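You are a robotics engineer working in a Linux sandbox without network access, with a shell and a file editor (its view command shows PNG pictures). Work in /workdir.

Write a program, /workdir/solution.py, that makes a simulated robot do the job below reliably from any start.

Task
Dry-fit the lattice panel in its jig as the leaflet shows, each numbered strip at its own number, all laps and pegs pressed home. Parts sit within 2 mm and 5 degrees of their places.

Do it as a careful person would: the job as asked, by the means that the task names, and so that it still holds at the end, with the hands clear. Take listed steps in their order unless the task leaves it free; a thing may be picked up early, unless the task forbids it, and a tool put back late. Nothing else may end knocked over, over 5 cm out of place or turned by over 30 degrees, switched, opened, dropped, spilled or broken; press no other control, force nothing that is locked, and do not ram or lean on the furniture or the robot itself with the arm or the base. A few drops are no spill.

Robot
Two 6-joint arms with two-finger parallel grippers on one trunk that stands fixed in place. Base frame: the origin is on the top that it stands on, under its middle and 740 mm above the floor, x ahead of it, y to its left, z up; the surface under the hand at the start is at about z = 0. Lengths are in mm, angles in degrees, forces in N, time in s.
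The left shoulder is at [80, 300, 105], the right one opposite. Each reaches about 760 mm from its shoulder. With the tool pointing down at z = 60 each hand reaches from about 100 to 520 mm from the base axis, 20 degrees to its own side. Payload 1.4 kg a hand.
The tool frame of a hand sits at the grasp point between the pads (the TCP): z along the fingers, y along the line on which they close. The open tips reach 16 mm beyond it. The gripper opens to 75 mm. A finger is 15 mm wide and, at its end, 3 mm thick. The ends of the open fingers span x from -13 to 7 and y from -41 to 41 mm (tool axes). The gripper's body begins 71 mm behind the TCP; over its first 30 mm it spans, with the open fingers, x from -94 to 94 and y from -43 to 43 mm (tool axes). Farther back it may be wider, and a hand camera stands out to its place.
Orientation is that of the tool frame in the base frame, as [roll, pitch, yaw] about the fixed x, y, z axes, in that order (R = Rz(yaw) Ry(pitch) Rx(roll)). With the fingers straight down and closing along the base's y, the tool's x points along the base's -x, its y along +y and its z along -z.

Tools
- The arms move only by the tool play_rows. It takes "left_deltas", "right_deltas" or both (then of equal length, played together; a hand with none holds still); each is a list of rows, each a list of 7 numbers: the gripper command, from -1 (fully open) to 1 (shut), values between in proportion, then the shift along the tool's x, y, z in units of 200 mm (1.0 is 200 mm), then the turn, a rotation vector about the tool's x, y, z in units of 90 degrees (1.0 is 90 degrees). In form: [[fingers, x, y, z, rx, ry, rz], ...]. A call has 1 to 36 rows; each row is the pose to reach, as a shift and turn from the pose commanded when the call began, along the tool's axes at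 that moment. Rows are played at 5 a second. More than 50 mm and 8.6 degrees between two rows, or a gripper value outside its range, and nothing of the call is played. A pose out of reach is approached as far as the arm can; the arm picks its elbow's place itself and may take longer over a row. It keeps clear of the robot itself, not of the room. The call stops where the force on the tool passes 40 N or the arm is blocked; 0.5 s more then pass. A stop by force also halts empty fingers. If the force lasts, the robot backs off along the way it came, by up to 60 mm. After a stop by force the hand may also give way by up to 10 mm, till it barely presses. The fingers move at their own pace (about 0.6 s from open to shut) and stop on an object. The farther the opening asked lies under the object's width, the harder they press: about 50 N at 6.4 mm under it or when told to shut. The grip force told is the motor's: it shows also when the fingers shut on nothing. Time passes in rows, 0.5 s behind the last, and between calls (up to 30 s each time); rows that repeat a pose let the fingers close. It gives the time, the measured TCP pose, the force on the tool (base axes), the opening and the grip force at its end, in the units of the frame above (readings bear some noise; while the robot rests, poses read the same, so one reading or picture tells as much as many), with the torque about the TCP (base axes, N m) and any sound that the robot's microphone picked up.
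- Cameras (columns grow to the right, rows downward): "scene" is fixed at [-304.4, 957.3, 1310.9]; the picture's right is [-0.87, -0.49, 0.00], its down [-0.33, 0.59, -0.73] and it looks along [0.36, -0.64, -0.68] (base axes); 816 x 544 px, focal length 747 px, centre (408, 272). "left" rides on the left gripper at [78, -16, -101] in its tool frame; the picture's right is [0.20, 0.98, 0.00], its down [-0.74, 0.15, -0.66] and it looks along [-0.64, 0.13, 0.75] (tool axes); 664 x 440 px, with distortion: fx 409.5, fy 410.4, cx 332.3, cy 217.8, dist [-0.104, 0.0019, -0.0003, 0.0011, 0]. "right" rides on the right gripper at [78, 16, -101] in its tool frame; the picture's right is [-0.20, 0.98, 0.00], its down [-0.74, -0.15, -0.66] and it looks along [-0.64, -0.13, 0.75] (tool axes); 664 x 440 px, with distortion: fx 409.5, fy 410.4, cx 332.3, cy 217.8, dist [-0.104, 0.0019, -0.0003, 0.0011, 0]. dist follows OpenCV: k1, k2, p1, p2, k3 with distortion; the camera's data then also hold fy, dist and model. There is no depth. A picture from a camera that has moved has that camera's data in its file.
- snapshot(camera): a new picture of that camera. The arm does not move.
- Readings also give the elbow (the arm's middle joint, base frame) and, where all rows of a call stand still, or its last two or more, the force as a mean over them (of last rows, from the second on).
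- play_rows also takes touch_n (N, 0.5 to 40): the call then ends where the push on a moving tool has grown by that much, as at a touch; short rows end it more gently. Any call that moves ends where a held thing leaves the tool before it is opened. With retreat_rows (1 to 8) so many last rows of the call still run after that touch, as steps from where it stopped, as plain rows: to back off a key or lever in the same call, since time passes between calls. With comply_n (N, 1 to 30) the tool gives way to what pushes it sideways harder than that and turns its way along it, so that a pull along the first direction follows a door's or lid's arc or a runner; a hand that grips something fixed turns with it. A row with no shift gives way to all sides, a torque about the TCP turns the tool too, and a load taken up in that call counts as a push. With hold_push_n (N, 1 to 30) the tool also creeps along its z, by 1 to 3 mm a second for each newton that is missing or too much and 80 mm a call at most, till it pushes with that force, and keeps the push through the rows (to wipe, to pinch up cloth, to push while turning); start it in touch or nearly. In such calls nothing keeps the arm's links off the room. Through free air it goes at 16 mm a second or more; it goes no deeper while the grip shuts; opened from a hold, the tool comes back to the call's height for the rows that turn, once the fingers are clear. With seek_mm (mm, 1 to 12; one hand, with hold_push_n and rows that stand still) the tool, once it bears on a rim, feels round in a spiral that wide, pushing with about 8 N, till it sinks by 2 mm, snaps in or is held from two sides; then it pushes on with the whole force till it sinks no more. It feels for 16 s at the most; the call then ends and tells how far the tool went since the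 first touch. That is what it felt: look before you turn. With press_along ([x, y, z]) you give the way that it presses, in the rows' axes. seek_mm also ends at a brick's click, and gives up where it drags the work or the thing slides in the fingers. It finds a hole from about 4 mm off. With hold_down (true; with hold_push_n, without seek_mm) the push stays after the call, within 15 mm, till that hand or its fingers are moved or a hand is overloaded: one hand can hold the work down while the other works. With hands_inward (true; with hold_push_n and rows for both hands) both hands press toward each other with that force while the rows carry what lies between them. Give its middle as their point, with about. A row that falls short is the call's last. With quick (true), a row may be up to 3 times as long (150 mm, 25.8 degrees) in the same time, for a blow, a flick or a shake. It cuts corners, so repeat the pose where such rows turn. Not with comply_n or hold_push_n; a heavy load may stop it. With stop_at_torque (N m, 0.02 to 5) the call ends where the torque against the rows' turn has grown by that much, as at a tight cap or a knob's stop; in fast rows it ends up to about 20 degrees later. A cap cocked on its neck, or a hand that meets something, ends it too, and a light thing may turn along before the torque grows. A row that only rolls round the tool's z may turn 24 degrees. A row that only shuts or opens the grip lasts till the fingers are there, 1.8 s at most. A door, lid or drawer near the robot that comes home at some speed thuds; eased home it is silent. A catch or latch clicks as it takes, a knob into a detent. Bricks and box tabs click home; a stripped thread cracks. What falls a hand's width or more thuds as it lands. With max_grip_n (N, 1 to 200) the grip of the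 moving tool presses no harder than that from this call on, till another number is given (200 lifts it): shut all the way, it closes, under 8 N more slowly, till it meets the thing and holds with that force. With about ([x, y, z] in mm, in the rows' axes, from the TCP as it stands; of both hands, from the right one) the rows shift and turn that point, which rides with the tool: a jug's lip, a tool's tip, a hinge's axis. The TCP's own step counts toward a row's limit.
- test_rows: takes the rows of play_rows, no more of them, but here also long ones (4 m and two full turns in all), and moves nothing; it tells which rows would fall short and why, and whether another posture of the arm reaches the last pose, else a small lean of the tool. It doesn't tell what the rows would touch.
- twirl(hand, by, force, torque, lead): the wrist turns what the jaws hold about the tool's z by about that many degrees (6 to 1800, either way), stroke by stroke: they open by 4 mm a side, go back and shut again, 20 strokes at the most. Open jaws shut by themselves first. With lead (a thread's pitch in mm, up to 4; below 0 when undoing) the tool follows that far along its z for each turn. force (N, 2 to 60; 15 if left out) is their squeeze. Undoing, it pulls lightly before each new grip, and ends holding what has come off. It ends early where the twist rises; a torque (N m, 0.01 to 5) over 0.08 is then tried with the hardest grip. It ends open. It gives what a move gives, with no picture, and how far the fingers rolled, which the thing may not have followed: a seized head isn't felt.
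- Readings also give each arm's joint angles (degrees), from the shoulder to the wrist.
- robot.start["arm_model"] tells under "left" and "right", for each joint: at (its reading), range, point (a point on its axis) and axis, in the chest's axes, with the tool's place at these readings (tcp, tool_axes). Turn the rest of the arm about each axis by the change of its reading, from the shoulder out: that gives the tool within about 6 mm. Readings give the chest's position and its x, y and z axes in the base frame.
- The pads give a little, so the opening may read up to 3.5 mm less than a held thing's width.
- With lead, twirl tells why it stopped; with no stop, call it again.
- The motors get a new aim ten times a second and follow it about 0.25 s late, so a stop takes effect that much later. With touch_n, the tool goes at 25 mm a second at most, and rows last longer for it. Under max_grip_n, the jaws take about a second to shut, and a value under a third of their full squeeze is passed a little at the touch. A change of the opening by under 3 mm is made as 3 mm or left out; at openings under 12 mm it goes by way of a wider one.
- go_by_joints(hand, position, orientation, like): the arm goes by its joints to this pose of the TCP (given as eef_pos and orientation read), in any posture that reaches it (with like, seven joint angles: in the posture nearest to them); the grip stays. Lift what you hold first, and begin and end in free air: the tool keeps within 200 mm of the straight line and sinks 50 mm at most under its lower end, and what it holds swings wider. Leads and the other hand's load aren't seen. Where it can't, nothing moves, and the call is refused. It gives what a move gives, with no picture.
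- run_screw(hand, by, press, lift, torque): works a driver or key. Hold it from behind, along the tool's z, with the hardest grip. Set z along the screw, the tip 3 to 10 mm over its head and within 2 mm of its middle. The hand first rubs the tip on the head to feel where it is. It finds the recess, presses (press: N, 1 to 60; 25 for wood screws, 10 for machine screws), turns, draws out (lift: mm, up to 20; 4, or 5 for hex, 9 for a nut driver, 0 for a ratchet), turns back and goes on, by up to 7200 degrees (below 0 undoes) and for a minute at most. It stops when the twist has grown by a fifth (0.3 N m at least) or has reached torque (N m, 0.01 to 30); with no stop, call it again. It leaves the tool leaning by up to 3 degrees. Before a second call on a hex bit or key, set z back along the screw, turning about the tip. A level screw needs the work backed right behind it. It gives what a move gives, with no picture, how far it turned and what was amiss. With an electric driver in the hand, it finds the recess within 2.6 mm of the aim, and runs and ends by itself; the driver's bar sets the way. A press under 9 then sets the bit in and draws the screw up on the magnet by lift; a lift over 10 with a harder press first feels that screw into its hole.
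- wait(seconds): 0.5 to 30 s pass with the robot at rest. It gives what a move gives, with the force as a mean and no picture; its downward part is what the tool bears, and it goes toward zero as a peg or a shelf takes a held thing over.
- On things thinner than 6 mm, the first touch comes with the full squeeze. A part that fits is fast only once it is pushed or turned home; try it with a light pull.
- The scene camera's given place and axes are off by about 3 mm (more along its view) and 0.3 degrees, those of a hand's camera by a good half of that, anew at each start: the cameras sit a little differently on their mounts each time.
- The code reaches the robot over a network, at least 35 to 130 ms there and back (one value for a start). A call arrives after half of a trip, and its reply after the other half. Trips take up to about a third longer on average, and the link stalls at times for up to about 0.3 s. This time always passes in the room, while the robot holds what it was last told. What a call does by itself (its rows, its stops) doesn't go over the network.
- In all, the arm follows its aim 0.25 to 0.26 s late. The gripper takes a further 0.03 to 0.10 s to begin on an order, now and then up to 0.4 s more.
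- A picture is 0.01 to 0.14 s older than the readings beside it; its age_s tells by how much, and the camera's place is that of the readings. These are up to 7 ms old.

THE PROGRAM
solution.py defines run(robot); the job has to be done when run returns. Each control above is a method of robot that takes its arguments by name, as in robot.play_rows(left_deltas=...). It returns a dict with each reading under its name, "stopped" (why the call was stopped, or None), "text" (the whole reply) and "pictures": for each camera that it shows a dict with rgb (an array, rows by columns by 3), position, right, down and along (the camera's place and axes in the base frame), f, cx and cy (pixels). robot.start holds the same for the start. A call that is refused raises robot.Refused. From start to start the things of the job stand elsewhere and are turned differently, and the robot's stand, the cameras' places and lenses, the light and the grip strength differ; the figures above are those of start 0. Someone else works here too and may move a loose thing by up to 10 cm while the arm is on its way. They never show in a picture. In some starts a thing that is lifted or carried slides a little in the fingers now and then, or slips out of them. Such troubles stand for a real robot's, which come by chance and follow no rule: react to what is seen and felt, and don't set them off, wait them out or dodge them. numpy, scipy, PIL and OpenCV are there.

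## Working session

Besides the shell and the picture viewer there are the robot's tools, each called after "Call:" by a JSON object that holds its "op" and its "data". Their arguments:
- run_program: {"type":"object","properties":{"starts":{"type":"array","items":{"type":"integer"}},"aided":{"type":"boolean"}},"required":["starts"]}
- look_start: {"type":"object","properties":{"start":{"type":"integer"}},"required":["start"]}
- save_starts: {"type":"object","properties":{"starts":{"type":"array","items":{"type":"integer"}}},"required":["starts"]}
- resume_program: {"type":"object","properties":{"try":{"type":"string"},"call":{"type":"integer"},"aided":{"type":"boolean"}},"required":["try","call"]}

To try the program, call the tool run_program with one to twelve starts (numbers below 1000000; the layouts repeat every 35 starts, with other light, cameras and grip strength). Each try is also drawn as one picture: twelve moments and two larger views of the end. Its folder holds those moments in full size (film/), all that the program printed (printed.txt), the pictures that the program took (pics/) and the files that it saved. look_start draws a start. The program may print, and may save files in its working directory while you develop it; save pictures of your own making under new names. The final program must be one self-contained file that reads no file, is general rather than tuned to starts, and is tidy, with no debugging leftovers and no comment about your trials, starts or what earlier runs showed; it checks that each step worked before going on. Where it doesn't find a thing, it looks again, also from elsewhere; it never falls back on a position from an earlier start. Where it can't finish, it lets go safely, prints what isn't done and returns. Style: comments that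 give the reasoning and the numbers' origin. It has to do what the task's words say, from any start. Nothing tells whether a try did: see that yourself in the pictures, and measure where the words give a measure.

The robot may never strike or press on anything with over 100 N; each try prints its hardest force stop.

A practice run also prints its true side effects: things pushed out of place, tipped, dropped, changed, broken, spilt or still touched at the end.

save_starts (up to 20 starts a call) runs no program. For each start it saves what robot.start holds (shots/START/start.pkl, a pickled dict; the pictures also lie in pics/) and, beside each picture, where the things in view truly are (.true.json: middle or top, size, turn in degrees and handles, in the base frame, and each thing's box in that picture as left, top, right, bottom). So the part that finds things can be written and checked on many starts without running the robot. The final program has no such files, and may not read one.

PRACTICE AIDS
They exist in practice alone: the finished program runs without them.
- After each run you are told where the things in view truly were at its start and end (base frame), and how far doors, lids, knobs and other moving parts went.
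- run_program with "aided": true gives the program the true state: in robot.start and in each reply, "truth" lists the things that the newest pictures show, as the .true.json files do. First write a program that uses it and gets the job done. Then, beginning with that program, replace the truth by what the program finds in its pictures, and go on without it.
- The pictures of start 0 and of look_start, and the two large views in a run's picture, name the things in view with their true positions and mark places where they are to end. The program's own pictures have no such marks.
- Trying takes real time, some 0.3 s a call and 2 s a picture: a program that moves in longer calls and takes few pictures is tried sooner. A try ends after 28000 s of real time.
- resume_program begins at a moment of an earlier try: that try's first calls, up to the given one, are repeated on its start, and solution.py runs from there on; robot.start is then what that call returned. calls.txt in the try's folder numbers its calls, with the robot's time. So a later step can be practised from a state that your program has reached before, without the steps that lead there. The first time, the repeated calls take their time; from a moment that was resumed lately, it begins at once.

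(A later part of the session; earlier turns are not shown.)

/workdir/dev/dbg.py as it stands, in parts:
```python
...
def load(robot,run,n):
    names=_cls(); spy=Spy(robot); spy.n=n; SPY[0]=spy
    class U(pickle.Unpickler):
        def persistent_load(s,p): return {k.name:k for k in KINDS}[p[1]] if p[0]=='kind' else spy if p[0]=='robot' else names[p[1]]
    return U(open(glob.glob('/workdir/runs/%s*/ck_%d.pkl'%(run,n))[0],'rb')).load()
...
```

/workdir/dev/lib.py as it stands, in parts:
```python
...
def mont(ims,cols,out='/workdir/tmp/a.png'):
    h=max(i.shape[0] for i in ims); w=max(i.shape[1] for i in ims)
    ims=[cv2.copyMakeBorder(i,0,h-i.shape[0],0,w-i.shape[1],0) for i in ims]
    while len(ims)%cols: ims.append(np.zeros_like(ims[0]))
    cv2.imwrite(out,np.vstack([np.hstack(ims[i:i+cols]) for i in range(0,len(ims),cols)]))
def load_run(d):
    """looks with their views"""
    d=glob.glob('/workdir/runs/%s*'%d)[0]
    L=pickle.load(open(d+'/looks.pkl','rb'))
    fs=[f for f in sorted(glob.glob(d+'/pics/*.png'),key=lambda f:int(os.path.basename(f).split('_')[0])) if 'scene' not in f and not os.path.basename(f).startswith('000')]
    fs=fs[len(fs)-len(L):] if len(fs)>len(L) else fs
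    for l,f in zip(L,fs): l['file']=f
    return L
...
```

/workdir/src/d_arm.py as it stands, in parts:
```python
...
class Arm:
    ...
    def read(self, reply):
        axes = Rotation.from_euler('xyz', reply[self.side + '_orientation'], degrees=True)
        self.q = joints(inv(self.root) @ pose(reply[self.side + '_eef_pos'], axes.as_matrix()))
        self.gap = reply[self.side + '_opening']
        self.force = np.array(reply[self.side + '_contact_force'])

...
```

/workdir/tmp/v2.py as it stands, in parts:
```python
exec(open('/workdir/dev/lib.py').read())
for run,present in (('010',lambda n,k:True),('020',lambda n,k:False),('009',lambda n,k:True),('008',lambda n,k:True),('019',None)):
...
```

```bash
cd /workdir; grep -v '^ck' runs/021_start3/printed.txt | cut -c1-330 | head -75
```

```text
    800 plan 1.1 cross strip left [ -0.25   0.    23.5    0.   180.     0.  ] [-56.97 290.25   6.54   0.04  -0.    89.94] -> goal [  0. 108.  12.   0.   0.   0.]
    803 refit [-0.19  0.13  0.11  0.01 -0.05  0.02]
    811 gripped [ 0.28 -0.73  0.57  0.05  0.03 -0.06] 5.0 [ 0.3 -0.6  1.2]
    815 in hand [-0.81 -0.14  0.39  0.01 -0.37  0.23] 0.73 58 | [-0.96 -0.05  0.74  0.09 -1.18  0.32] 0.73 58
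    sink 5 0.1,0.2,17.6 v0.7,-0.8,12.8 ~0.2,0.3,6.6 v0.8,0.8,-0.6 P0.3,0.0,-0.8
    827 plan 1.61 cross strip left [ -2.1    0.    24.21   0.   170.     0.  ] [147.93 289.51   7.42   0.15  -0.08  90.15] -> goal [  0. -36.  12.   0.   0.   0.]
    829 refit [-0.   -0.27 -0.17 -0.37  0.05 -0.16]
    837 gripped [-0.61 -0.59  1.16 -0.03 -0.1  -0.11] 5.0 [ 0.6  0.1 -0.9]
    841 in hand [-1.62  0.15  1.42  0.36 -0.17  0.08] 0.73 56 | [-1.94  0.25  2.16  0.46 -0.54  0.16] 0.75 56
    sink 5 0.7,0.6,18.7 v1.3,-1.2,14.2 ~-0.0,-0.1,8.1 v0.4,0.4,-0.5 P-0.3,0.3,-1.2
    853 plan 2.29 long strip right [-21.8    0.    24.42   0.   160.     0.  ] [151.   0.   7.   0.   0.  90.] -> goal [18.  0. 12.  0.  0. 90.]
    856 refit [ 2.29 -0.    0.57  0.13  0.01 -0.15]
    864 gripped [ 0.62  0.63  2.39 -0.17  0.28 -0.02] 5.0 [-1.1 -2.  -0.2]
    868 in hand [-1.31  0.49  0.03 -0.07  0.25 -0.02] 0.28 46 | [-2.02  2.03 -5.67  0.1   3.01  0.58] 0.25 50
    sink 25 0.6,0.7,20.4 v3.2,0.5,18.1 ~2.0,-0.3,16.1 ~0.4,-1.0,14.6 v1.8,0.1,14.2 ~1.8,0.8,11.6 v2.2,-0.9,9.3 ~1.2,-1.2,8.7 ~2.1,-0.4,8.7 ~-0.1,-1.7,8.7 ~0.7,-0.7,8.7 ~0.2,0.0,8.5 p0.2,0.0,7.1 ~0.6,-0.1,6.8 p1.5,0.9,6.2 ~1.3,0.3,6.1 ~-0.4,-1.4,6.0 ~1.4,1.6,6.3 p1.2,1.9,4.8 v1.4,1.3,5.6 ~-0.0,-1.2,5.7 ~0.7,1.3,3.7 ~0.2,0.4,2.7 P
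    905 plan 3.41 long strip left [-23.19   0.    24.11   0.   150.     0.  ] [189.   0.   7.   0.   0.  90.] -> goal [-18.   0.  12.   0.   0.  90.]
    908 refit [-2.4   0.4   1.88  0.32 -0.02  0.04]
    916 gripped [ 2.64  0.73 -0.34  0.09  0.07 -0.17] 4.8 [-1.8  0.1  0.5]
    920 in hand [ 1.01 -0.56  1.13  0.02 -0.11  0.24] 0.33 53 | [-0.26 -0.03  3.87 -0.13  0.7   0.06] 0.35 55
Trying again, as the long strip is stuck 12 mm over its place.
    955 in hand [-0.64 -1.17  0.08  0.59  2.2   0.9 ] 0.39 50 | [-0.4  -0.3   2.84  0.08  4.89  0.08] 0.39 54
    sink 25 0.1,-1.9,20.4 v0.0,-1.5,19.8 ~0.1,-2.7,20.0 ~0.1,-2.9,20.1 ~-0.9,-2.6,20.1 ~5.9,0.5,14.7 v4.5,0.2,14.7 ~3.3,0.8,14.8 ~2.2,1.2,14.9 ~-1.2,-0.3,14.5 ~-1.5,-0.7,14.8 ~-3.6,1.2,13.2 p-2.6,-0.2,10.9 v-3.3,-0.7,11.5 ~-3.0,-0.8,11.7 ~-2.9,-0.6,11.5 ~-2.6,-1.1,11.6 ~-2.8,-0.2,11.7 ~-1.8,-1.6,11.9 p-1.5,-1.7,10.8 ~-2.8,-0.1,1
Trying again, as the long strip is stuck 12 mm over its place.
    999 in hand [ 1.15 -0.59  0.67  0.37  1.32  0.85] 0.33 50 | [ 1.73  0.05  2.98 -0.15  4.47  0.1 ] 0.37 48
    sink 32 0.2,0.2,21.9 v-2.7,-1.1,18.4 ~-1.0,-0.4,17.1 ~-0.9,-0.1,15.9 ~0.2,-1.3,15.4 ~-0.0,-0.6,15.4 ~-0.8,-0.9,15.4 ~0.1,-0.7,15.4 p0.8,-1.6,14.6 v-0.8,-0.1,14.9 ~-0.8,0.2,15.0 ~-0.1,-0.1,15.2 ~1.1,-1.3,14.9 ~-0.1,-0.6,15.1 ~-1.1,0.3,15.2 p-0.4,-0.5,14.5 ~1.2,-0.7,15.2 ~0.7,-0.9,14.9 ~-2.5,0.3,14.2 p-2.1,-0.3,10.9 v-2.9,-0.6
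Setback: the long strip is stuck 12 mm over its place.
    sink 23 -3.0,-3.6,22.8 v-3.7,-3.9,19.5 ~-1.2,-1.1,17.3 ~-1.6,-1.2,16.3 ~-1.7,-1.4,15.0 ~-1.0,-1.9,15.0 ~-1.7,-1.5,14.2 v-2.7,-1.6,13.5 ~-1.9,-1.3,13.0 ~-1.1,-2.5,12.8 ~-2.8,-0.6,12.1 v-3.5,-1.3,12.0 ~-1.9,-1.3,12.0 ~-1.5,-1.8,11.9 ~-1.9,-1.0,12.1 ~-1.4,-2.3,12.0 ~-2.1,-0.5,12.3 p-0.9,-1.5,11.2 ~-2.3,-0.3,12.0 ~-1.7,-1.5,11.7
    1031 in hand [ 1.61 -0.52  0.75 -0.19  2.15  1.14] 0.7 66 | [ 2.25  0.09  2.71 -0.43  4.65  0.42] 0.79 65
    1032 down [-4.99 -0.39  3.04  0.09  1.43 -0.11] [ 0.2 -1.7  1.4]
Setback: something is in the way of the long strip.
    1037 in hand [-0.11  0.27  1.    0.02  0.07 -0.09] 0.6 64 | [-0.66  0.56  2.65  0.03  0.65 -0.22] 0.62 65
    1038 down [-6.35  1.88  1.77  0.49  0.72  0.34] [-0.3  0.7  1.3]
    1041 plan 1.77 long strip left [ 15.9    0.    24.21   0.   170.     0.  ] [  53.62  328.66   12.     -0.     -0.   -149.66] -> goal [-18.   0.  12.   0.   0.  90.]
    1043 refit [ 0.92 -0.65 -0.46  0.   -0.03  0.62]
    1051 gripped [-0.08  0.46  2.1  -0.04  0.17 -0.02] 5.0 [-0.6 -0.2  0.7]
    1055 in hand [-0.05 -0.12  0.38 -0.03 -0.09  0.17] 0.46 46 | [-0.88  0.04  1.31 -0.03  0.06  0.1 ] 0.46 46
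Trying again, as the long strip is stuck 5 mm over its place.
    1094 in hand [-0.87  0.17 -0.62  0.12  0.76  0.63] 0.45 47 | [-0.6   0.19 -0.18 -0.04  3.98  0.13] 0.43 49
    sink 29 1.0,-0.6,18.9 v-1.1,-1.8,15.0 ~-1.3,-1.4,15.3 ~-1.4,-1.6,15.0 ~-0.7,-0.5,13.1 v-0.3,-1.2,13.3 ~-0.1,-0.6,10.1 v-0.1,-1.0,9.7 ~-1.1,-0.5,8.9 ~-0.7,-0.4,7.4 ~-0.8,-0.3,5.8 ~-0.3,-1.5,5.6 ~-0.9,-0.5,5.6 ~-1.2,-1.2,5.6 ~-1.7,-0.6,5.4 p-3.0,0.9,5.4 ~-1.2,-0.4,5.2 v-1.7,-1.1,5.8 ~-1.3,-0.9,5.5 ~-2.2,-0.1,5.2 ~-1.4,-0.5,5.6
Trying again, as the long strip is stuck 6 mm over its place.
    1118 in hand [-0.34 -0.2  -0.62 -0.14  0.58  0.21] 0.42 47 | [-0.19 -0.26 -0.63 -0.2   2.26 -0.03] 0.43 47
    sink 15 -0.2,-0.1,21.7 v-0.5,-0.4,15.4 ~-1.5,1.0,11.3 v-1.8,-0.3,6.7 ~-0.7,-2.0,6.3 ~-1.9,-1.2,6.4 ~-0.9,-1.3,6.3 ~-2.2,-1.2,5.9 ~-1.8,-0.8,5.7 p-1.8,-1.1,6.0 ~-1.9,-1.0,6.0 ~-1.4,-0.1,5.9 ~-1.7,-0.9,5.6 p-2.5,-0.9,5.6 ~-0.3,-1.8,5.7
Setback: the long strip is stuck 6 mm over its place.
    sink 20 -2.3,-1.5,21.2 v-3.3,-1.6,19.7 ~-3.4,-1.2,19.6 ~-0.8,-0.6,17.1 ~1.5,-0.5,13.1 v1.2,-0.5,12.7 v0.0,-0.4,12.2 ~-1.6,1.0,11.2 ~-0.8,-1.5,8.1 ~-1.4,-1.2,6.8 ~-2.0,-0.6,6.6 ~-1.1,-1.4,6.5 ~-1.5,-2.0,6.2 ~-1.5,-0.6,6.0 p-1.9,-1.0,6.5 ~-1.8,-1.4,6.2 ~-1.6,0.5,6.3 ~-1.1,0.6,5.9 p-2.1,1.2,6.4 ~-1.8,0.2,6.0
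    1147 in hand [-0.67 -0.02 -0.5   0.42  0.65 -0.1 ] 0.7 54 | [-0.69  0.03 -0.02  0.28  1.96 -0.29] 0.72 52
    1148 down [ 0.08 -1.83  3.26 -0.1  -0.52  0.52] [-0.5  0.9  7.7]
Setback: something is in the way of the long strip.
    1153 in hand [ 0.52  0.09  0.34 -0.05 -0.17 -0.32] 0.76 52 | [ 0.45  0.13  0.59 -0.01 -0.25 -0.32] 0.76 52
    1154 down [-1.   -0.85  2.28 -0.19  0.37  0.04] [-0.4  0.3  2.6]
    1157 plan 3.13 long strip left [ 14.2    0.    24.42   0.   160.     0.  ] [  80.04  247.42   12.      0.     -0.   -179.96] -> goal [-18.   0.  12.   0.   0.  90.]
    1159 refit [ 0.27 -0.   -0.45  0.01 -0.02  0.44]
    1167 gripped [ 0.28  2.28  1.05 -0.1   0.15  0.04] 5.0 [ 0.  -0.1  0.9]
    1171 in hand [ 0.14  0.04  0.39 -0.06 -0.12  0.12] 0.37 46 | [-0.03  0.19  1.11 -0.07 -0.09  0.1 ] 0.39 46
Trying again, as the long strip is stuck 5 mm over its place.
    1211 in hand [-1.27  0.07 -0.5   0.17  1.32  0.76] 0.37 50 | [-0.83  0.12  0.19 -0.06  4.71  0.14] 0.41 51
    sink 28 1.0,-0.0,18.7 v-0.2,-0.6,15.3 ~3.7,-0.2,11.4 v3.9,-1.5,10.8 ~2.0,0.6,11.0 ~1.7,-0.3,10.6 ~-0.3,0.4,10.3 ~-0.3,-0.9,10.4 ~-1.7,-0.5,7.7 p-2.0,-0.3,6.4 ~-1.3,-1.4,6.2 p-1.6,-1.8,6.3 ~-2.2,-0.1,6.0 ~-1.7,-1.3,5.7 ~-2.3,-0.6,5.7 p-2.0,-0.7,5.0 v-2.4,-1.2,5.3 ~-2.4,-1.2,5.4 ~-2.3,-0.9,5.6 ~-2.0,-0.8,5.3 ~-1.1,-0.5,5.5 ~-0
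Trying again, as the long strip is stuck 5 mm over its place.
    1239 in hand [-1.21  0.12 -0.29  0.27  0.98  0.71] 0.32 52 | [-0.72  0.1   0.02 -0.03  4.44  0.15] 0.37 52
    sink 19 -0.5,0.1,18.9 v-1.7,-1.1,14.5 v-2.2,-1.3,13.5 ~-2.4,1.2,9.3 v-2.7,0.1,7.0 ~-2.0,-1.6,5.8 ~-2.9,-0.5,5.3 v-2.9,-0.7,5.2 ~-2.1,-1.3,5.5 ~-2.2,-0.6,5.4 ~-2.3,-0.2,5.4 ~-1.6,-1.4,5.2 ~-2.5,-0.2,5.2 p-2.9,-0.1,5.5 ~-2.4,-0.6,5.3 ~-1.3,-1.3,5.4 ~-1.3,-0.7,5.3 p-2.0,0.2,4.8 ~-1.8,0.1,4.9
Setback: the long strip is stuck 5 mm over its place.
    sink 23 -2.8,-2.6,21.1 v-4.4,-3.2,19.4 ~-3.5,-0.3,19.1 ~3.5,1.7,13.9 v2.9,0.3,13.1 ~-0.4,-0.5,11.3 v-2.1,-1.0,7.5 ~-2.0,-0.7,5.9 ~-1.8,-0.8,5.7 ~-1.1,-1.3,5.6 ~-1.5,-2.3,5.3 v-2.6,-1.0,5.1 ~-1.9,-1.6,5.6 ~-2.9,-0.5,5.6 ~-1.0,-2.0,5.3 ~-1.9,0.6,5.0 ~-0.9,-0.9,5.4 p-2.0,-0.6,5.2 ~-1.7,-0.5,5.2 ~-2.8,1.2,4.8 ~-1.5,-0.7,5.3 p-1.
    1271 in hand [-1.3   0.07 -0.76  0.43  1.54  0.72] 0.52 56 | [-0.8   0.3   0.29  0.14  4.35  0.14] 0.54 60
    1272 down [-1.63 -0.07  2.45  0.3   0.49 -0.01] [-1.1  0.1  1.3]
    1275 plan 3.01 long strip left [ 15.9    0.    24.21   0.   170.     0.  ] [ 11.36 308.39  12.     0.    -0.   164.99] -> goal [-18.   0.  12.   0.   0.  90.]
    1277 refit [ 1.3   0.2  -0.45  0.   -0.06  0.65]
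    1285 gripped [ 0.09  1.08  0.65 -0.11 -0.02 -0.13] 5.0 [-0.3 -0.7 -0.3]
    1289 in hand [ 0.11 -0.06  0.4  -0.07 -0.16  0.12] 0.5 46 | [-0.46  0.04  1.07 -0.07 -0.08  0.1 ] 0.48 46
Trying again, as the long strip is stuck 5 mm over its place.
    1326 in hand [-0.85  0.1  -0.66  0.03  0.82  0.61] 0.41 47 | [-1.54  0.13 -0.03 -0.03  3.56  0.16] 0.43 47
    sink 26 1.3,0.3,17.5 v0.1,-0.8,14.4 v-0.1,-0.9,12.0 v-0.1,-0.6,9.9 ~-1.3,0.2,10.1 ~-0.8,-0.6,10.2 ~-1.0,-0.1,10.1 ~-1.3,-0.5,9.6 ~-1.0,-1.2,6.8 p-2.2,-0.1,5.6 ~-2.5,-1.4,5.6 p-2.5,-0.9,5.5 ~-2.7,-0.8,5.4 ~-1.9,-1.4,5.0 v-2.7,-0.9,5.2 ~-1.8,-1.4,5.2 ~-2.1,-0.9,5.1 ~-2.1,-0.4,5.1 ~-1.8,0.3,5.5 ~-1.9,-0.0,5.5 p-2.2,-0.6,5.7 ~-1
Trying again, as the long strip is stuck 6 mm over its place.
    1360 in hand [-0.25 -0.06 -0.55 -0.11  0.53  0.18] 0.42 48 | [ 0.06 -0.14 -0.72 -0.14  2.07 -0.04] 0.45 48
    sink 24 -0.6,0.6,20.2 v-0.9,0.5,13.9 v-1.1,0.8,13.5 ~-2.0,0.1,10.4 v-2.4,-0.0,6.6 ~-2.1,-0.8,6.3 ~-1.7,-1.7,6.1 ~-2.0,-1.2,5.9 ~-2.3,-1.0,5.6 ~-2.4,-0.6,5.4 p-2.8,-0.7,5.6 ~-1.2,-1.9,5.1 v-2.6,-1.3,5.8 ~-3.0,-0.2,5.5 ~-2.0,-0.7,5.5 ~-1.5,-0.1,5.6 ~-2.4,-1.4,5.6 ~-3.3,0.4,5.8 p-2.5,0.1,6.5 ~-1.7,-0.6,5.3 ~-3.5,-0.5,5.4 ~-2.4,
Setback: the long strip is stuck 6 mm over its place.
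    sink 30 -1.3,-0.9,22.7 v-3.5,-2.5,19.3 ~-3.2,-2.5,19.2 ~-6.0,-2.6,18.2 ~-1.4,-1.0,17.3 ~1.1,1.0,14.4 v0.7,-0.2,13.7 ~0.7,0.9,11.2 v0.5,0.3,10.8 ~1.1,-0.5,11.0 ~-0.8,-0.6,10.9 ~-0.2,-0.3,10.9 ~-1.2,0.1,10.7 ~-1.0,-0.9,9.0 p-1.6,-1.3,6.5 ~-2.2,0.4,5.7 p-2.4,0.0,5.9 ~-2.8,-0.4,5.4 v-3.3,-0.5,5.7 ~-2.3,-1.5,5.7 ~-2.3,-0.7,5.8 ~-
```

View /workdir/runs/021_start3/film.png

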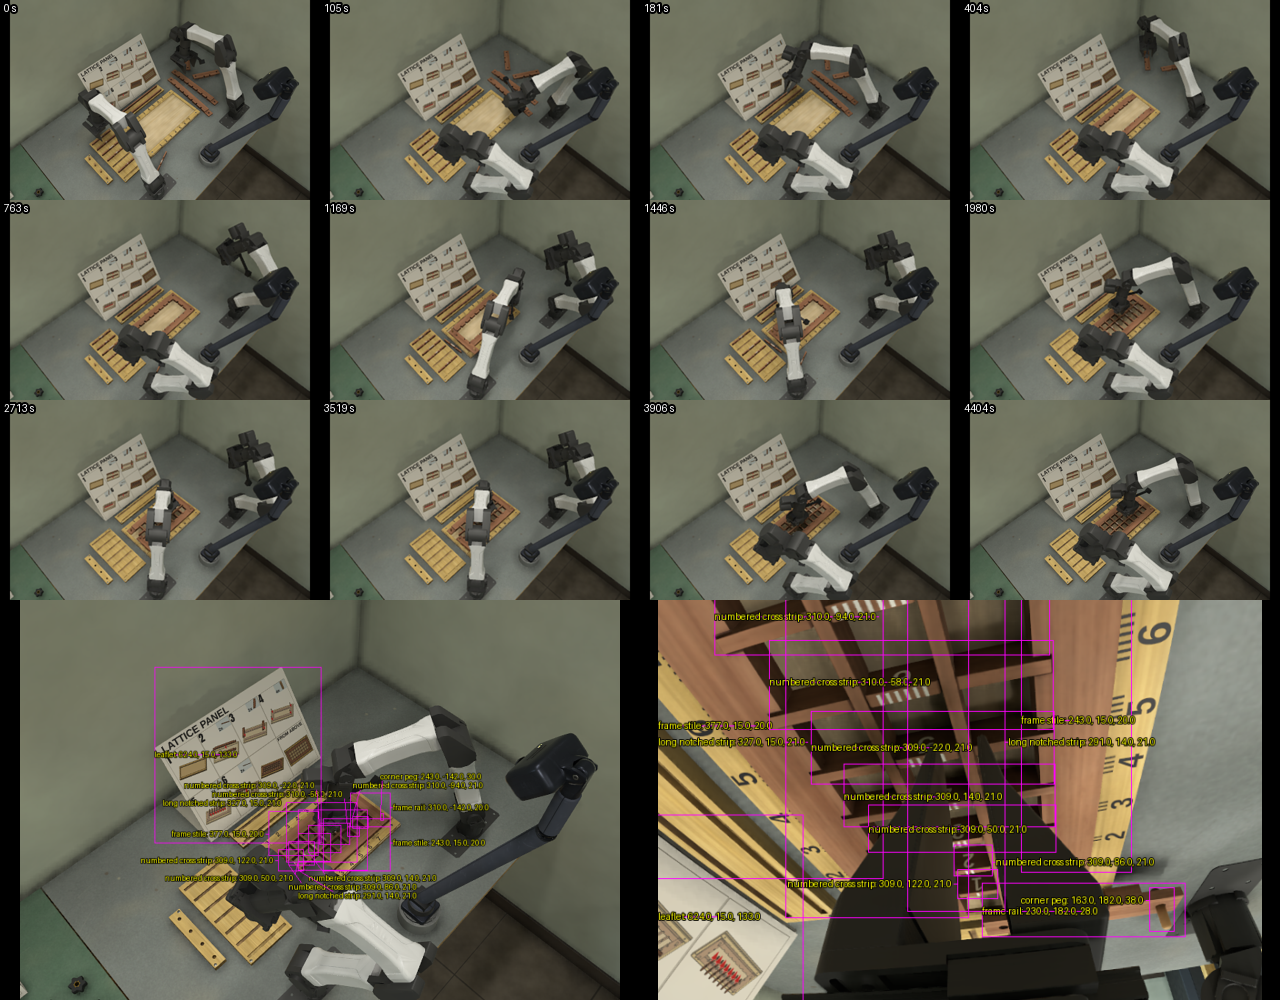

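```bash
cd /workdir
grep -v '^ck' runs/021_start3/printed.txt | cut -c1-200 | sed -n 76,130p | grep -v sink; ls runs/021_start3/pics/*.png | xargs -n1 basename | tr '\n' ' '
cat > tmp/v3.py <<'E'
exec(open('/workdir/dev/lib.py').read())
L=load_run(sys.argv[1]); ims=[]
want=[int(a) for a in sys.argv[4:]]
for l in L:
    if l['n'] in want:
        im=cv2.imread(l['file']); im=cv2.rotate(im,cv2.ROTATE_180); s=float(sys.argv[3]); im=cv2.resize(im,None,fx=s,fy=s,interpolation=cv2.INTER_CUBIC if s>1 else cv2.INTER_AREA); im=(255*(im/255.)**.75).astype('u1')
        cv2.putText(im,str(l['n']),(4,20),0,.7,(0,255,255),2); ims.append(im)
mont(ims,int(sys.argv[2]))
E
OMP_NUM_THREADS=1 python3 tmp/v3.py 021 3 .95 868 920 955 1055 1094 1118 1714 1740 1816
```

```text
    1401 in hand [ 0.13 -0.02 -0.61  0.38  0.79 -0.1 ] 0.87 51 | [ 0.08  0.01 -0.25  0.23  2.27 -0.34] 0.9 52
    1402 down [-4.03 -1.1   1.75  0.02  0.67  0.09] [0.3 0.2 3. ]
    1405 plan 2.98 long strip left [-20.1    0.    24.21   0.   170.     0.  ] [  67.53  458.52    0.      0.     -0.   -179.91] -> goal [-18.   0.  12.   0.   0.  90.]
    1407 refit [ 1.67  0.01 -0.25 -0.03  0.07  0.77]
    1413 gripped [ 0.02  0.11 -0.89 -0.1  -0.03 -0.01] 5.0 [0.  0.1 0. ]
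    1417 in hand [ 0.12 -0.06  0.23 -0.09  0.04  0.26] 0.43 49 | [ 0.13  0.07  0.9  -0.1   0.61  0.15] 0.43 49
Trying again, as the long strip is stuck 7 mm over its place.
    1444 in hand [-0.19  0.04 -0.36  0.    0.53  0.38] 0.41 50 | [-0.04  0.   -0.24 -0.    2.81  0.06] 0.39 50
Trying again, as the long strip is stuck 8 mm over its place.
    1471 in hand [-0.61 -0.09 -0.42 -0.05  0.37  0.21] 0.44 50 | [-0.07 -0.14 -0.59 -0.08  1.82 -0.01] 0.42 51
Setback: the long strip is stuck 8 mm over its place.
    1497 in hand [-1.17 -0.03 -0.41  0.35  0.49 -0.08] 0.88 52 | [-1.18 -0.01 -0.16  0.25  1.45 -0.23] 0.89 53
    1498 down [-3.36 -1.11  1.49 -0.46  0.73  0.22] [1.3 1.  1.6]
    1501 plan 3.58 long strip left [ 12.81   0.    24.11   0.   150.     0.  ] [   7.1   491.66    0.      0.     -0.   -164.78] -> goal [-18.   0.  12.   0.   0.  90.]
    1503 refit [-0.28 -0.48 -0.68  0.02  0.02  0.71]
    1508 gripped [ 1.26 -0.7   0.29  0.01  0.21  0.07] 5.0 [-0.3  0.1 -0.1]
    1512 in hand [ 0.42  0.2   0.26 -0.12 -0.01  0.18] 0.41 54 | [ 0.3   0.29  0.6  -0.12  0.13  0.13] 0.42 53
Trying again, as the long strip is stuck 5 mm over its place.
    1540 in hand [-1.19  0.02 -0.69  0.42  1.49  0.49] 0.23 57 | [-0.41 -0.12 -0.91 -0.07  4.24 -0.03] 0.27 55
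Trying again, as the long strip is stuck 5 mm over its place.
    1570 in hand [-1.19 -0.02 -0.69  0.48  1.5   0.54] 0.22 52 | [-0.4  -0.08 -0.7  -0.05  4.34 -0.02] 0.32 56
Setback: the long strip is stuck 5 mm over its place.
    1597 in hand [-1.41 -0.51 -1.31  0.04  2.79  0.61] 0.69 63 | [-0.67 -0.23 -0.82 -0.21  4.21  0.19] 0.73 67
    1598 down [-4.86 -0.51  1.38 -0.17  0.59 -0.04] [ 0.2 -2.3  0.5]
    1601 plan 2.48 long strip right [ 15.9    0.    24.21   0.   170.     0.  ] [-135.59 -184.73    0.      0.      0.     89.96] -> goal [-18.   0.  12.   0.   0.  90.]
    1604 refit [ 0.44 -0.06  0.47 -0.09 -0.01  0.61]
    1610 gripped [ 0.43  0.57  0.99 -0.15  0.23  0.13] 5.0 [-0.6 -0.1  0.2]
    1614 in hand [-0.05 -0.05 -0.12  0.16  0.04 -0.01] 0.31 43 | [ 0.06  0.03 -0.51  0.14  0.15 -0.02] 0.32 42
Trying again, as the long strip is stuck 9 mm over its place.
    1644 in hand [ 0.03  0.03  0.02  0.13 -0.26  0.27] 0.3 47 | [ 0.23 -0.01 -0.26  0.18 -2.44  0.05] 0.29 46
Trying again, as the long strip is stuck 8 mm over its place.
    1672 in hand [-0.02 -0.05 -0.04  0.13 -0.29  0.35] 0.31 46 | [ 0.64 -0.01 -0.99  0.18 -2.77  0.1 ] 0.35 47
Setback: the long strip is stuck 8 mm over its place.
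    1696 in hand [ 0.81 -0.14  1.58  0.52 -1.01  0.3 ] 0.75 52 | [ 0.12 -0.44  2.94  0.21 -3.8   0.05] 0.85 52
    1697 down [-2.85  0.3   2.06  0.01  0.67 -0.09] [-0.2  0.1  1.5]
    1700 plan 3.1 long strip right [-23.19   0.    24.11   0.   150.     0.  ] [  29.   -316.22    0.     -0.     -0.    -30.09] -> goal [-18.   0.  12.   0.   0.  90.]
    1702 refit [ 0.07 -0.18  0.23 -0.11 -0.08  0.37]
    1710 gripped [ 0.32  0.66  0.85 -0.17  0.09 -0.04] 5.0 [0.4 1.3 0. ]
    1714 in hand [-0.4  -0.07 -0.25  0.07  0.01  0.04] 0.33 55 | [-0.25  0.04 -0.78  0.03 -0.22 -0.02] 0.34 54
Trying again, as the long strip is stuck 6 mm over its place.
    1740 in hand [ 0.71 -0.11  0.41  0.31 -1.1   0.44] 0.31 50 | [-0.33  0.02  0.12  0.06 -3.44 -0.01] 0.33 48
Trying again, as the long strip is stuck 6 mm over its place.
    1765 in hand [ 0.5  -0.15  0.29  0.24 -0.98  0.44] 0.33 51 | [-0.24  0.01 -0.49  0.02 -3.42  0.  ] 0.38 50
Setback: the long strip is stuck 6 mm over its place.
1019_left.png 1064_left.png 1097_left.png 1103_left.png 1109_left.png 1121_left.png 1161_left.png 1185_left.png 1215_left.png 1221_left.png 1227_left.png 1239_left.png 1280_left.png 1309_left.png 1341_left.png 1347_left.png 1359_left.png 1397_left.png 1432_left.png 1473_left.png 1479_left.png 1490_left.png 1517_left.png 1544_left.png 1571_left.png 1577_left.png 1586_left.png 1614_left.png 1645_left.png 1672_left.png 1679_right.png 1689_right.png 1720_right.png 1748_right.png 1772_right.png 1778_right.png 1791_right.png 1817_right.png 1842_right.png 1868_right.png 1875_right.png 1881_right.png 1894_right.png 857_left.png 860_left.png 863_left.png 876_left.png 890_left.png 902_left.png 917_right.png 930_right.png 971_left.png 983_left.png 
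```

View /workdir/tmp/a.png

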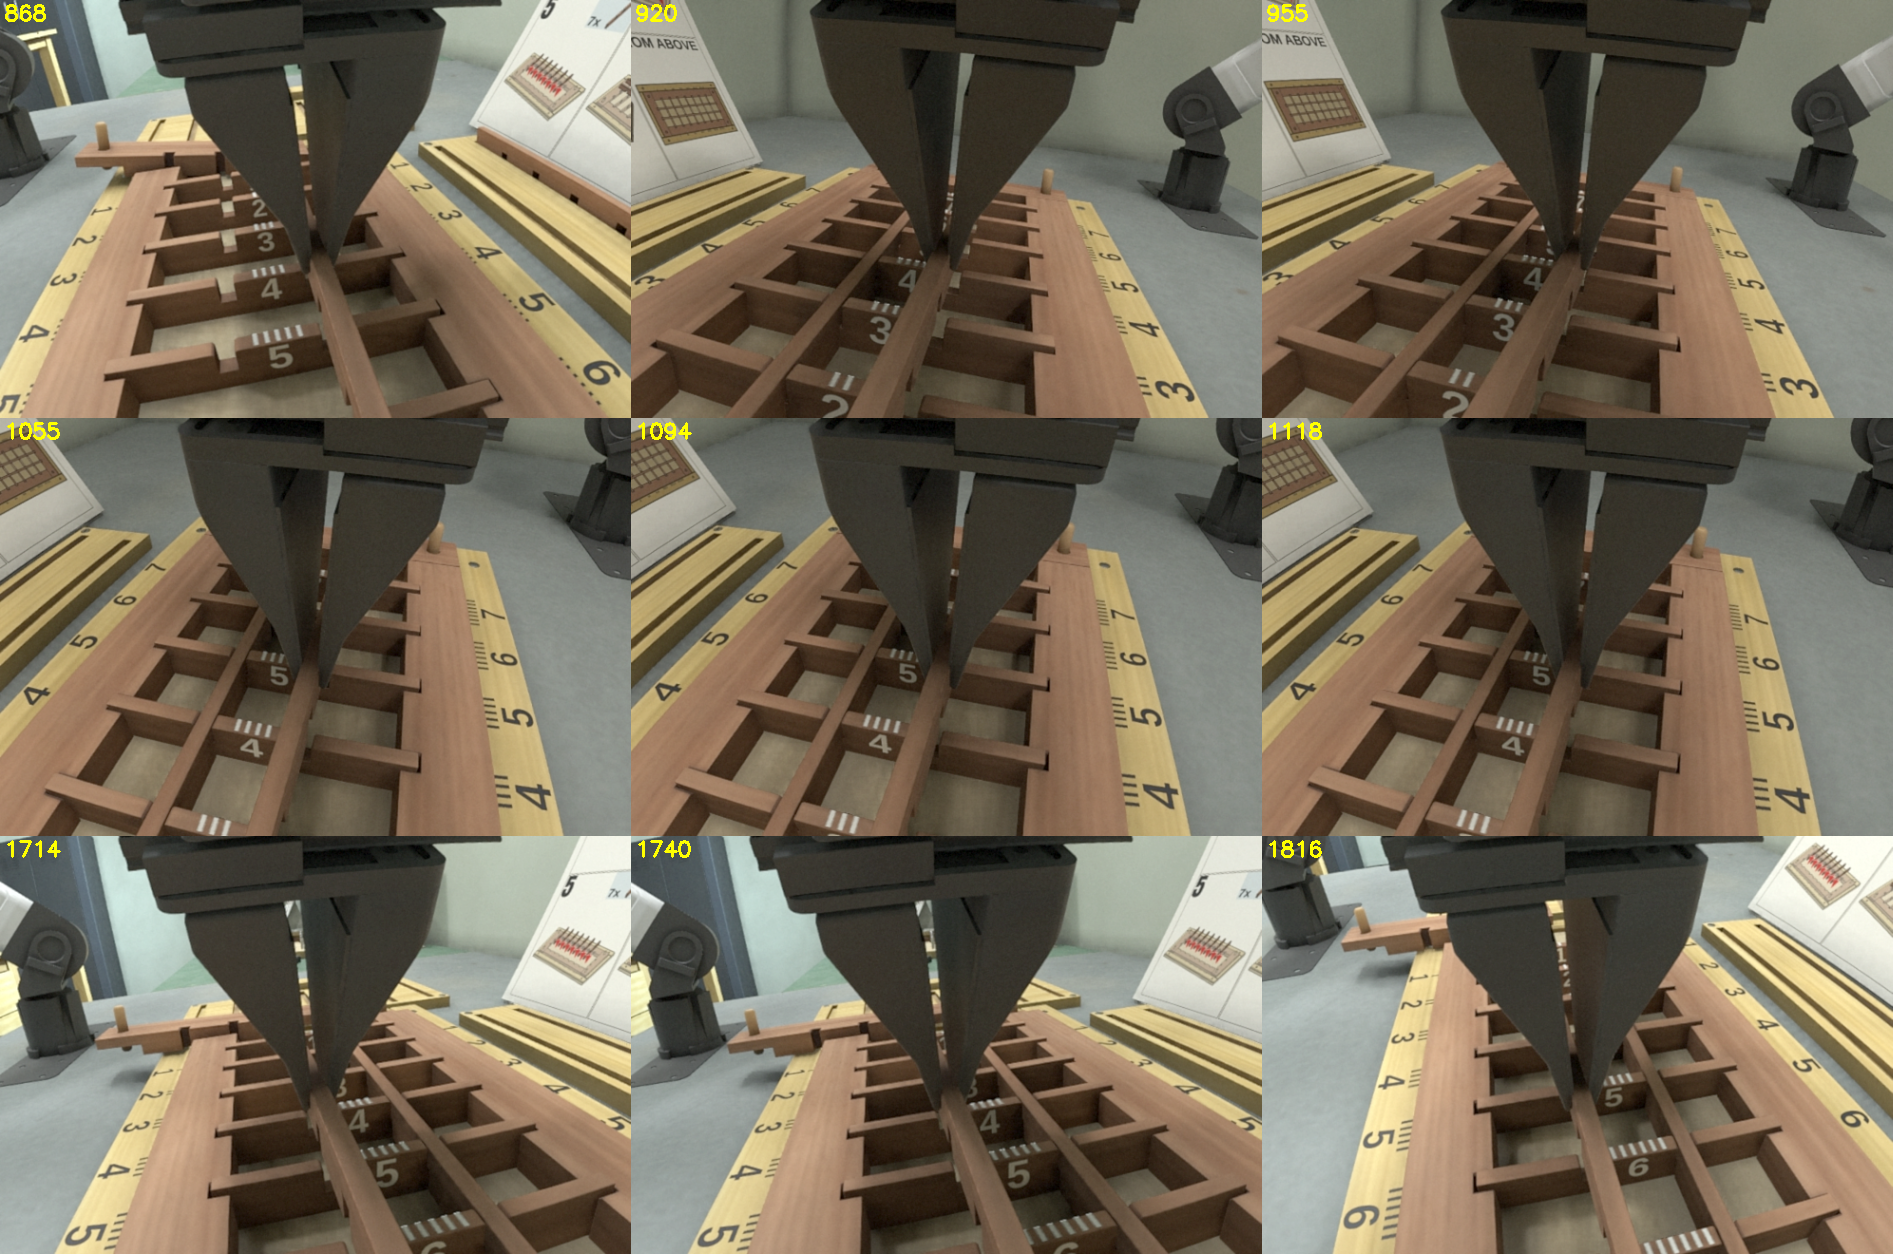

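```bash
cd /workdir && OMP_NUM_THREADS=1 python3 - <<'E'
exec(open('/workdir/dev/lib.py').read())
L=load_run('021'); print([(l['n'],os.path.basename(l['file'])) for l in L[:9]])
C,P=pickle.load(open(glob.glob('/workdir/runs/021*/calls.pkl')[0],'rb'))
for n,name,kw,r in C[:72]:
    s='left' if 'left_deltas' in kw or kw.get('camera')=='left' else 'right'
    if name=='snapshot': print(n,name,s); continue
    print(n,s,len(kw.get(s+'_deltas',[])),r.get('clock'),r.get(s+'_eef_pos'),r.get(s+'_opening'),r.get(s+'_contact_force'),[ (k,v) for k,v in r.items() if not k.startswith(('left','right','chest','clock')) and v])
E
OMP_NUM_THREADS=1 python3 tmp/v3.py 021 3 .95 799 800 801 802 803 815 829 841 856
```

```text
[(800, '860_left.png'), (803, '863_left.png'), (815, '876_left.png'), (829, '890_left.png'), (841, '902_left.png'), (856, '917_right.png'), (868, '930_right.png'), (908, '971_left.png'), (920, '983_left.png')]
798 left 2 1759.0 [303.1, -87.7, 69.9] 15.0 [0.4, -1.2, 0.9] []
799 left 24 1764.6 [378.3, 328.1, 91.1] 12.0 [0.7, -0.3, -0.5] []
800 snapshot left
801 left 36 1773.1 [252.6, 301.8, 63.0] 26.0 [0.0, -0.6, 0.3] []
802 left 6 1775.0 [252.8, 301.4, 63.1] 26.0 [0.4, 0.7, 0.4] []
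803 snapshot left
804 left 3 1776.6 [251.0, 302.1, 46.6] 26.0 [-0.7, -0.4, 0.5] []
805 left 1 1777.5 [251.2, 301.4, 46.1] 26.0 [-1.9, 0.0, -0.8] []
806 left 1 1778.3 [251.9, 300.7, 46.5] 26.0 [0.1, -0.5, -0.8] []
807 left 1 1779.3 [252.7, 300.0, 48.0] 26.0 [-0.3, -0.2, -0.9] []
808 left 6 1781.1 [252.6, 299.6, 31.1] 26.0 [0.6, 1.0, 0.9] []
809 left 1 1781.9 [252.1, 300.1, 30.6] 26.0 [0.7, -0.1, -0.3] []
810 left 1 1782.8 [252.8, 300.8, 30.8] 26.0 [-1.1, 0.4, -1.0] []
811 left 3 1784.0 [253.5, 300.7, 31.0] 5.0 [0.3, -0.6, 1.2] []
812 left 8 1786.2 [252.7, 299.9, 62.2] 5.0 [-0.8, -0.1, -1.4] []
813 left 24 1791.7 [308.4, 125.7, 68.1] 5.0 [-0.7, -0.3, 0.0] []
814 left 4 1793.2 [308.5, 124.8, 56.8] 5.0 [0.1, 0.8, -0.4] []
815 snapshot left
816 left 3 1794.7 [308.0, 125.0, 54.3] 5.0 [0.3, 0.2, 0.1] []
817 left 1 1795.5 [307.5, 125.3, 54.6] 5.0 [1.2, -0.9, -0.7] []
818 left 1 1796.4 [307.4, 124.8, 54.5] 5.0 [0.6, -0.7, 0.0] []
819 left 4 1797.8 [308.1, 123.8, 49.5] 5.0 [0.8, -0.1, 1.1] []
820 left 18 1802.1 [307.6, 125.1, 43.4] 5.0 [0.4, 1.1, 0.5] []
821 left 7 1804.1 [308.2, 125.5, 36.1] 5.0 [0.0, -0.1, 1.9] []
822 left 4 1805.6 [308.0, 125.2, 35.0] 5.0 [-1.3, 0.8, 10.3] []
823 left 2 1806.6 [307.9, 125.0, 35.9] 5.0 [-2.0, 0.1, 1.2] []
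824 left 2 1807.7 [307.7, 124.8, 36.1] 5.0 [-1.0, 0.5, 1.3] []
825 left 3 1808.9 [307.5, 124.6, 36.1] 15.2 [0.1, 0.4, 0.3] []
826 left 7 1810.9 [307.5, 125.5, 64.6] 15.2 [0.8, 0.0, -0.3] []
827 left 2 1811.9 [308.3, 124.1, 64.0] 15.2 [0.9, -0.7, 0.5] []
828 left 24 1817.6 [457.4, 301.8, 62.0] 26.0 [-1.3, 0.5, -0.7] []
829 snapshot left
830 left 3 1819.1 [456.2, 303.3, 45.9] 26.0 [0.2, 0.0, 0.7] []
831 left 1 1820.0 [456.9, 302.7, 44.7] 26.0 [1.1, 1.3, -0.1] []
832 left 1 1820.9 [455.6, 302.0, 45.4] 26.0 [0.0, 0.1, -0.6] []
833 left 1 1821.7 [456.6, 301.9, 47.4] 26.0 [-0.6, -0.1, -0.6] []
834 left 6 1823.5 [457.5, 300.7, 30.2] 26.0 [0.5, -0.6, 0.5] []
835 left 1 1824.4 [455.9, 301.1, 29.5] 26.0 [0.8, -0.3, 0.1] []
836 left 1 1825.2 [455.7, 300.5, 30.7] 26.0 [2.7, 0.0, -0.1] []
837 left 3 1826.4 [457.0, 301.5, 30.7] 5.0 [0.6, 0.1, -0.9] []
838 left 8 1828.7 [456.1, 301.3, 61.0] 5.0 [1.0, 0.7, -0.8] []
839 left 24 1834.2 [308.7, -14.6, 65.9] 5.0 [-0.1, 1.0, 0.5] []
840 left 4 1835.6 [309.1, -16.2, 58.9] 5.0 [0.1, 0.1, 0.7] []
841 snapshot left
842 left 3 1837.2 [306.5, -15.5, 55.2] 5.0 [-1.3, 1.2, -0.3] []
843 left 1 1838.1 [306.3, -16.1, 54.8] 5.0 [-1.2, 1.0, -0.2] []
844 left 1 1838.9 [307.1, -16.7, 56.3] 5.0 [-1.0, 1.9, -0.6] []
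845 left 4 1840.4 [307.5, -18.5, 51.7] 5.0 [-0.4, 0.2, 0.6] []
846 left 18 1844.8 [307.2, -16.6, 45.7] 5.0 [0.7, 0.1, -0.4] []
847 left 8 1847.0 [307.7, -16.3, 37.0] 5.0 [0.8, -2.1, 3.9] []
848 left 4 1848.5 [307.4, -15.9, 35.2] 5.0 [0.6, 0.0, 10.9] []
849 left 2 1849.7 [307.1, -16.3, 36.3] 5.0 [-0.3, -0.2, 4.0] []
850 left 2 1850.7 [306.9, -16.6, 36.5] 5.0 [-1.3, 0.5, -0.2] []
851 left 3 1852.2 [306.9, -16.6, 36.5] 15.0 [-0.1, 0.4, -0.1] []
852 left 7 1854.2 [307.2, -15.3, 64.9] 15.0 [-0.7, -0.8, 0.8] []
853 left 2 1855.2 [307.2, -15.0, 64.1] 15.0 [0.3, -0.8, 0.9] []
854 left 26 1861.5 [177.0, 342.7, 270.2] 15.0 [0.3, 0.4, 0.9] []
855 right 29 1867.9 [461.6, -2.1, 68.9] 26.0 [-2.7, -2.0, 0.6] []
856 snapshot right
857 right 3 1869.6 [457.3, 0.8, 49.6] 26.0 [-0.6, 0.4, 0.3] []
858 right 1 1870.4 [455.0, -0.3, 41.6] 26.0 [0.8, 0.1, -1.1] []
859 right 1 1871.2 [458.9, -0.0, 50.1] 26.0 [1.5, 1.9, 0.5] []
860 right 1 1872.1 [458.9, -0.8, 52.4] 26.0 [1.9, 1.2, 0.1] []
861 right 6 1873.9 [458.2, -0.3, 34.0] 26.0 [1.9, 1.8, 0.4] []
862 right 1 1874.8 [458.5, -0.7, 34.1] 26.0 [0.0, 0.8, -0.3] []
863 right 1 1875.6 [457.9, -0.9, 33.8] 26.0 [0.3, 1.6, -0.6] []
864 right 3 1876.8 [457.7, -0.7, 33.3] 5.0 [-1.1, -2.0, -0.2] []
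865 right 8 1879.1 [458.2, -0.8, 64.1] 5.0 [0.2, 0.8, -0.2] []
866 right 11 1882.0 [326.1, -3.6, 69.2] 5.0 [0.0, -0.8, -0.1] []
867 right 3 1883.2 [324.5, -2.8, 62.6] 5.0 [-0.3, -0.8, 0.5] []
868 snapshot right
869 right 3 1884.8 [324.5, -2.8, 59.1] 5.0 [-0.4, 1.1, 0.3] []
```

View /workdir/tmp/a.png

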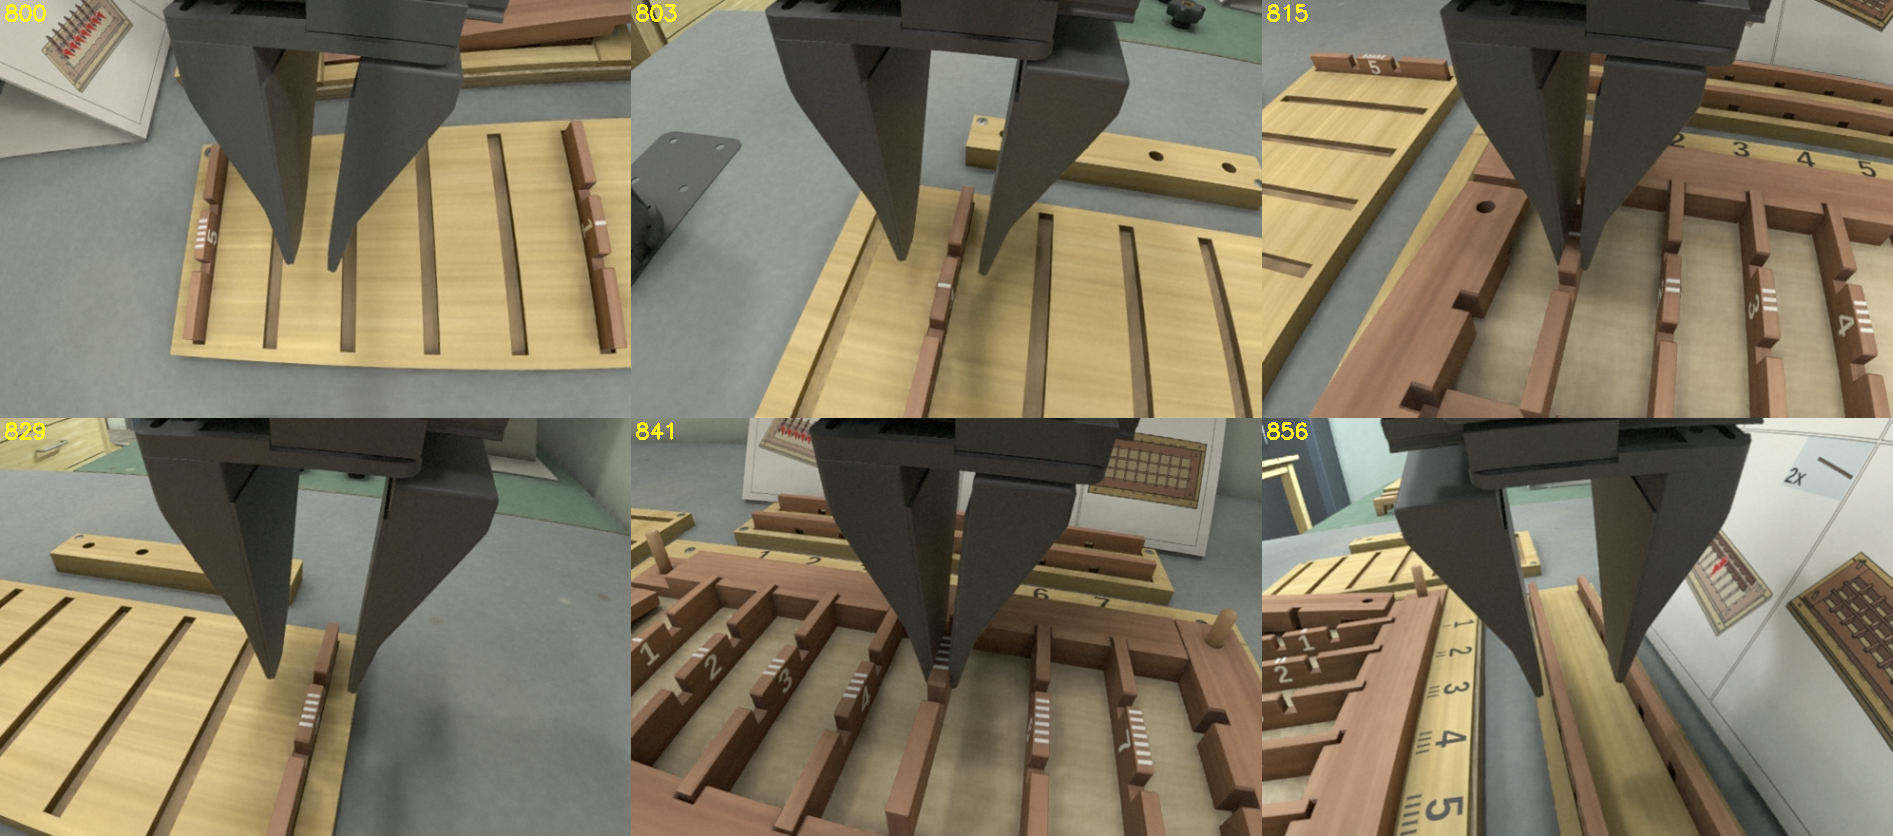

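```bash
cd /workdir && ls runs/021_start3/film/; ls runs/021_start3/pics | head -5; OMP_NUM_THREADS=1 python3 - <<'E'
exec(open('/workdir/dev/lib.py').read())
fs=sorted(glob.glob('/workdir/runs/021_start3/film/*.png'))[:12]
ims=[]
for f in fs[3:9]:
    im=cv2.imread(f); h,w=im.shape[:2]; im=im[int(h*.35):int(h*.85),int(w*.2):int(w*.75)]; im=cv2.resize(im,None,fx=620/im.shape[1],fy=620/im.shape[1],interpolation=cv2.INTER_CUBIC); cv2.putText(im,os.path.basename(f),(4,20),0,.7,(0,255,255),2); ims.append(im)
mont(ims,3)
E
```

```text
00_0s.png
01_105s.png
02_181s.png
03_404s.png
04_763s.png
05_1169s.png
06_1446s.png
07_1980s.png
08_2713s.png
09_3519s.png
10_3906s.png
11_4404s.png
1019_left.json
1019_left.png
1064_left.json
1064_left.png
1097_left.json
```

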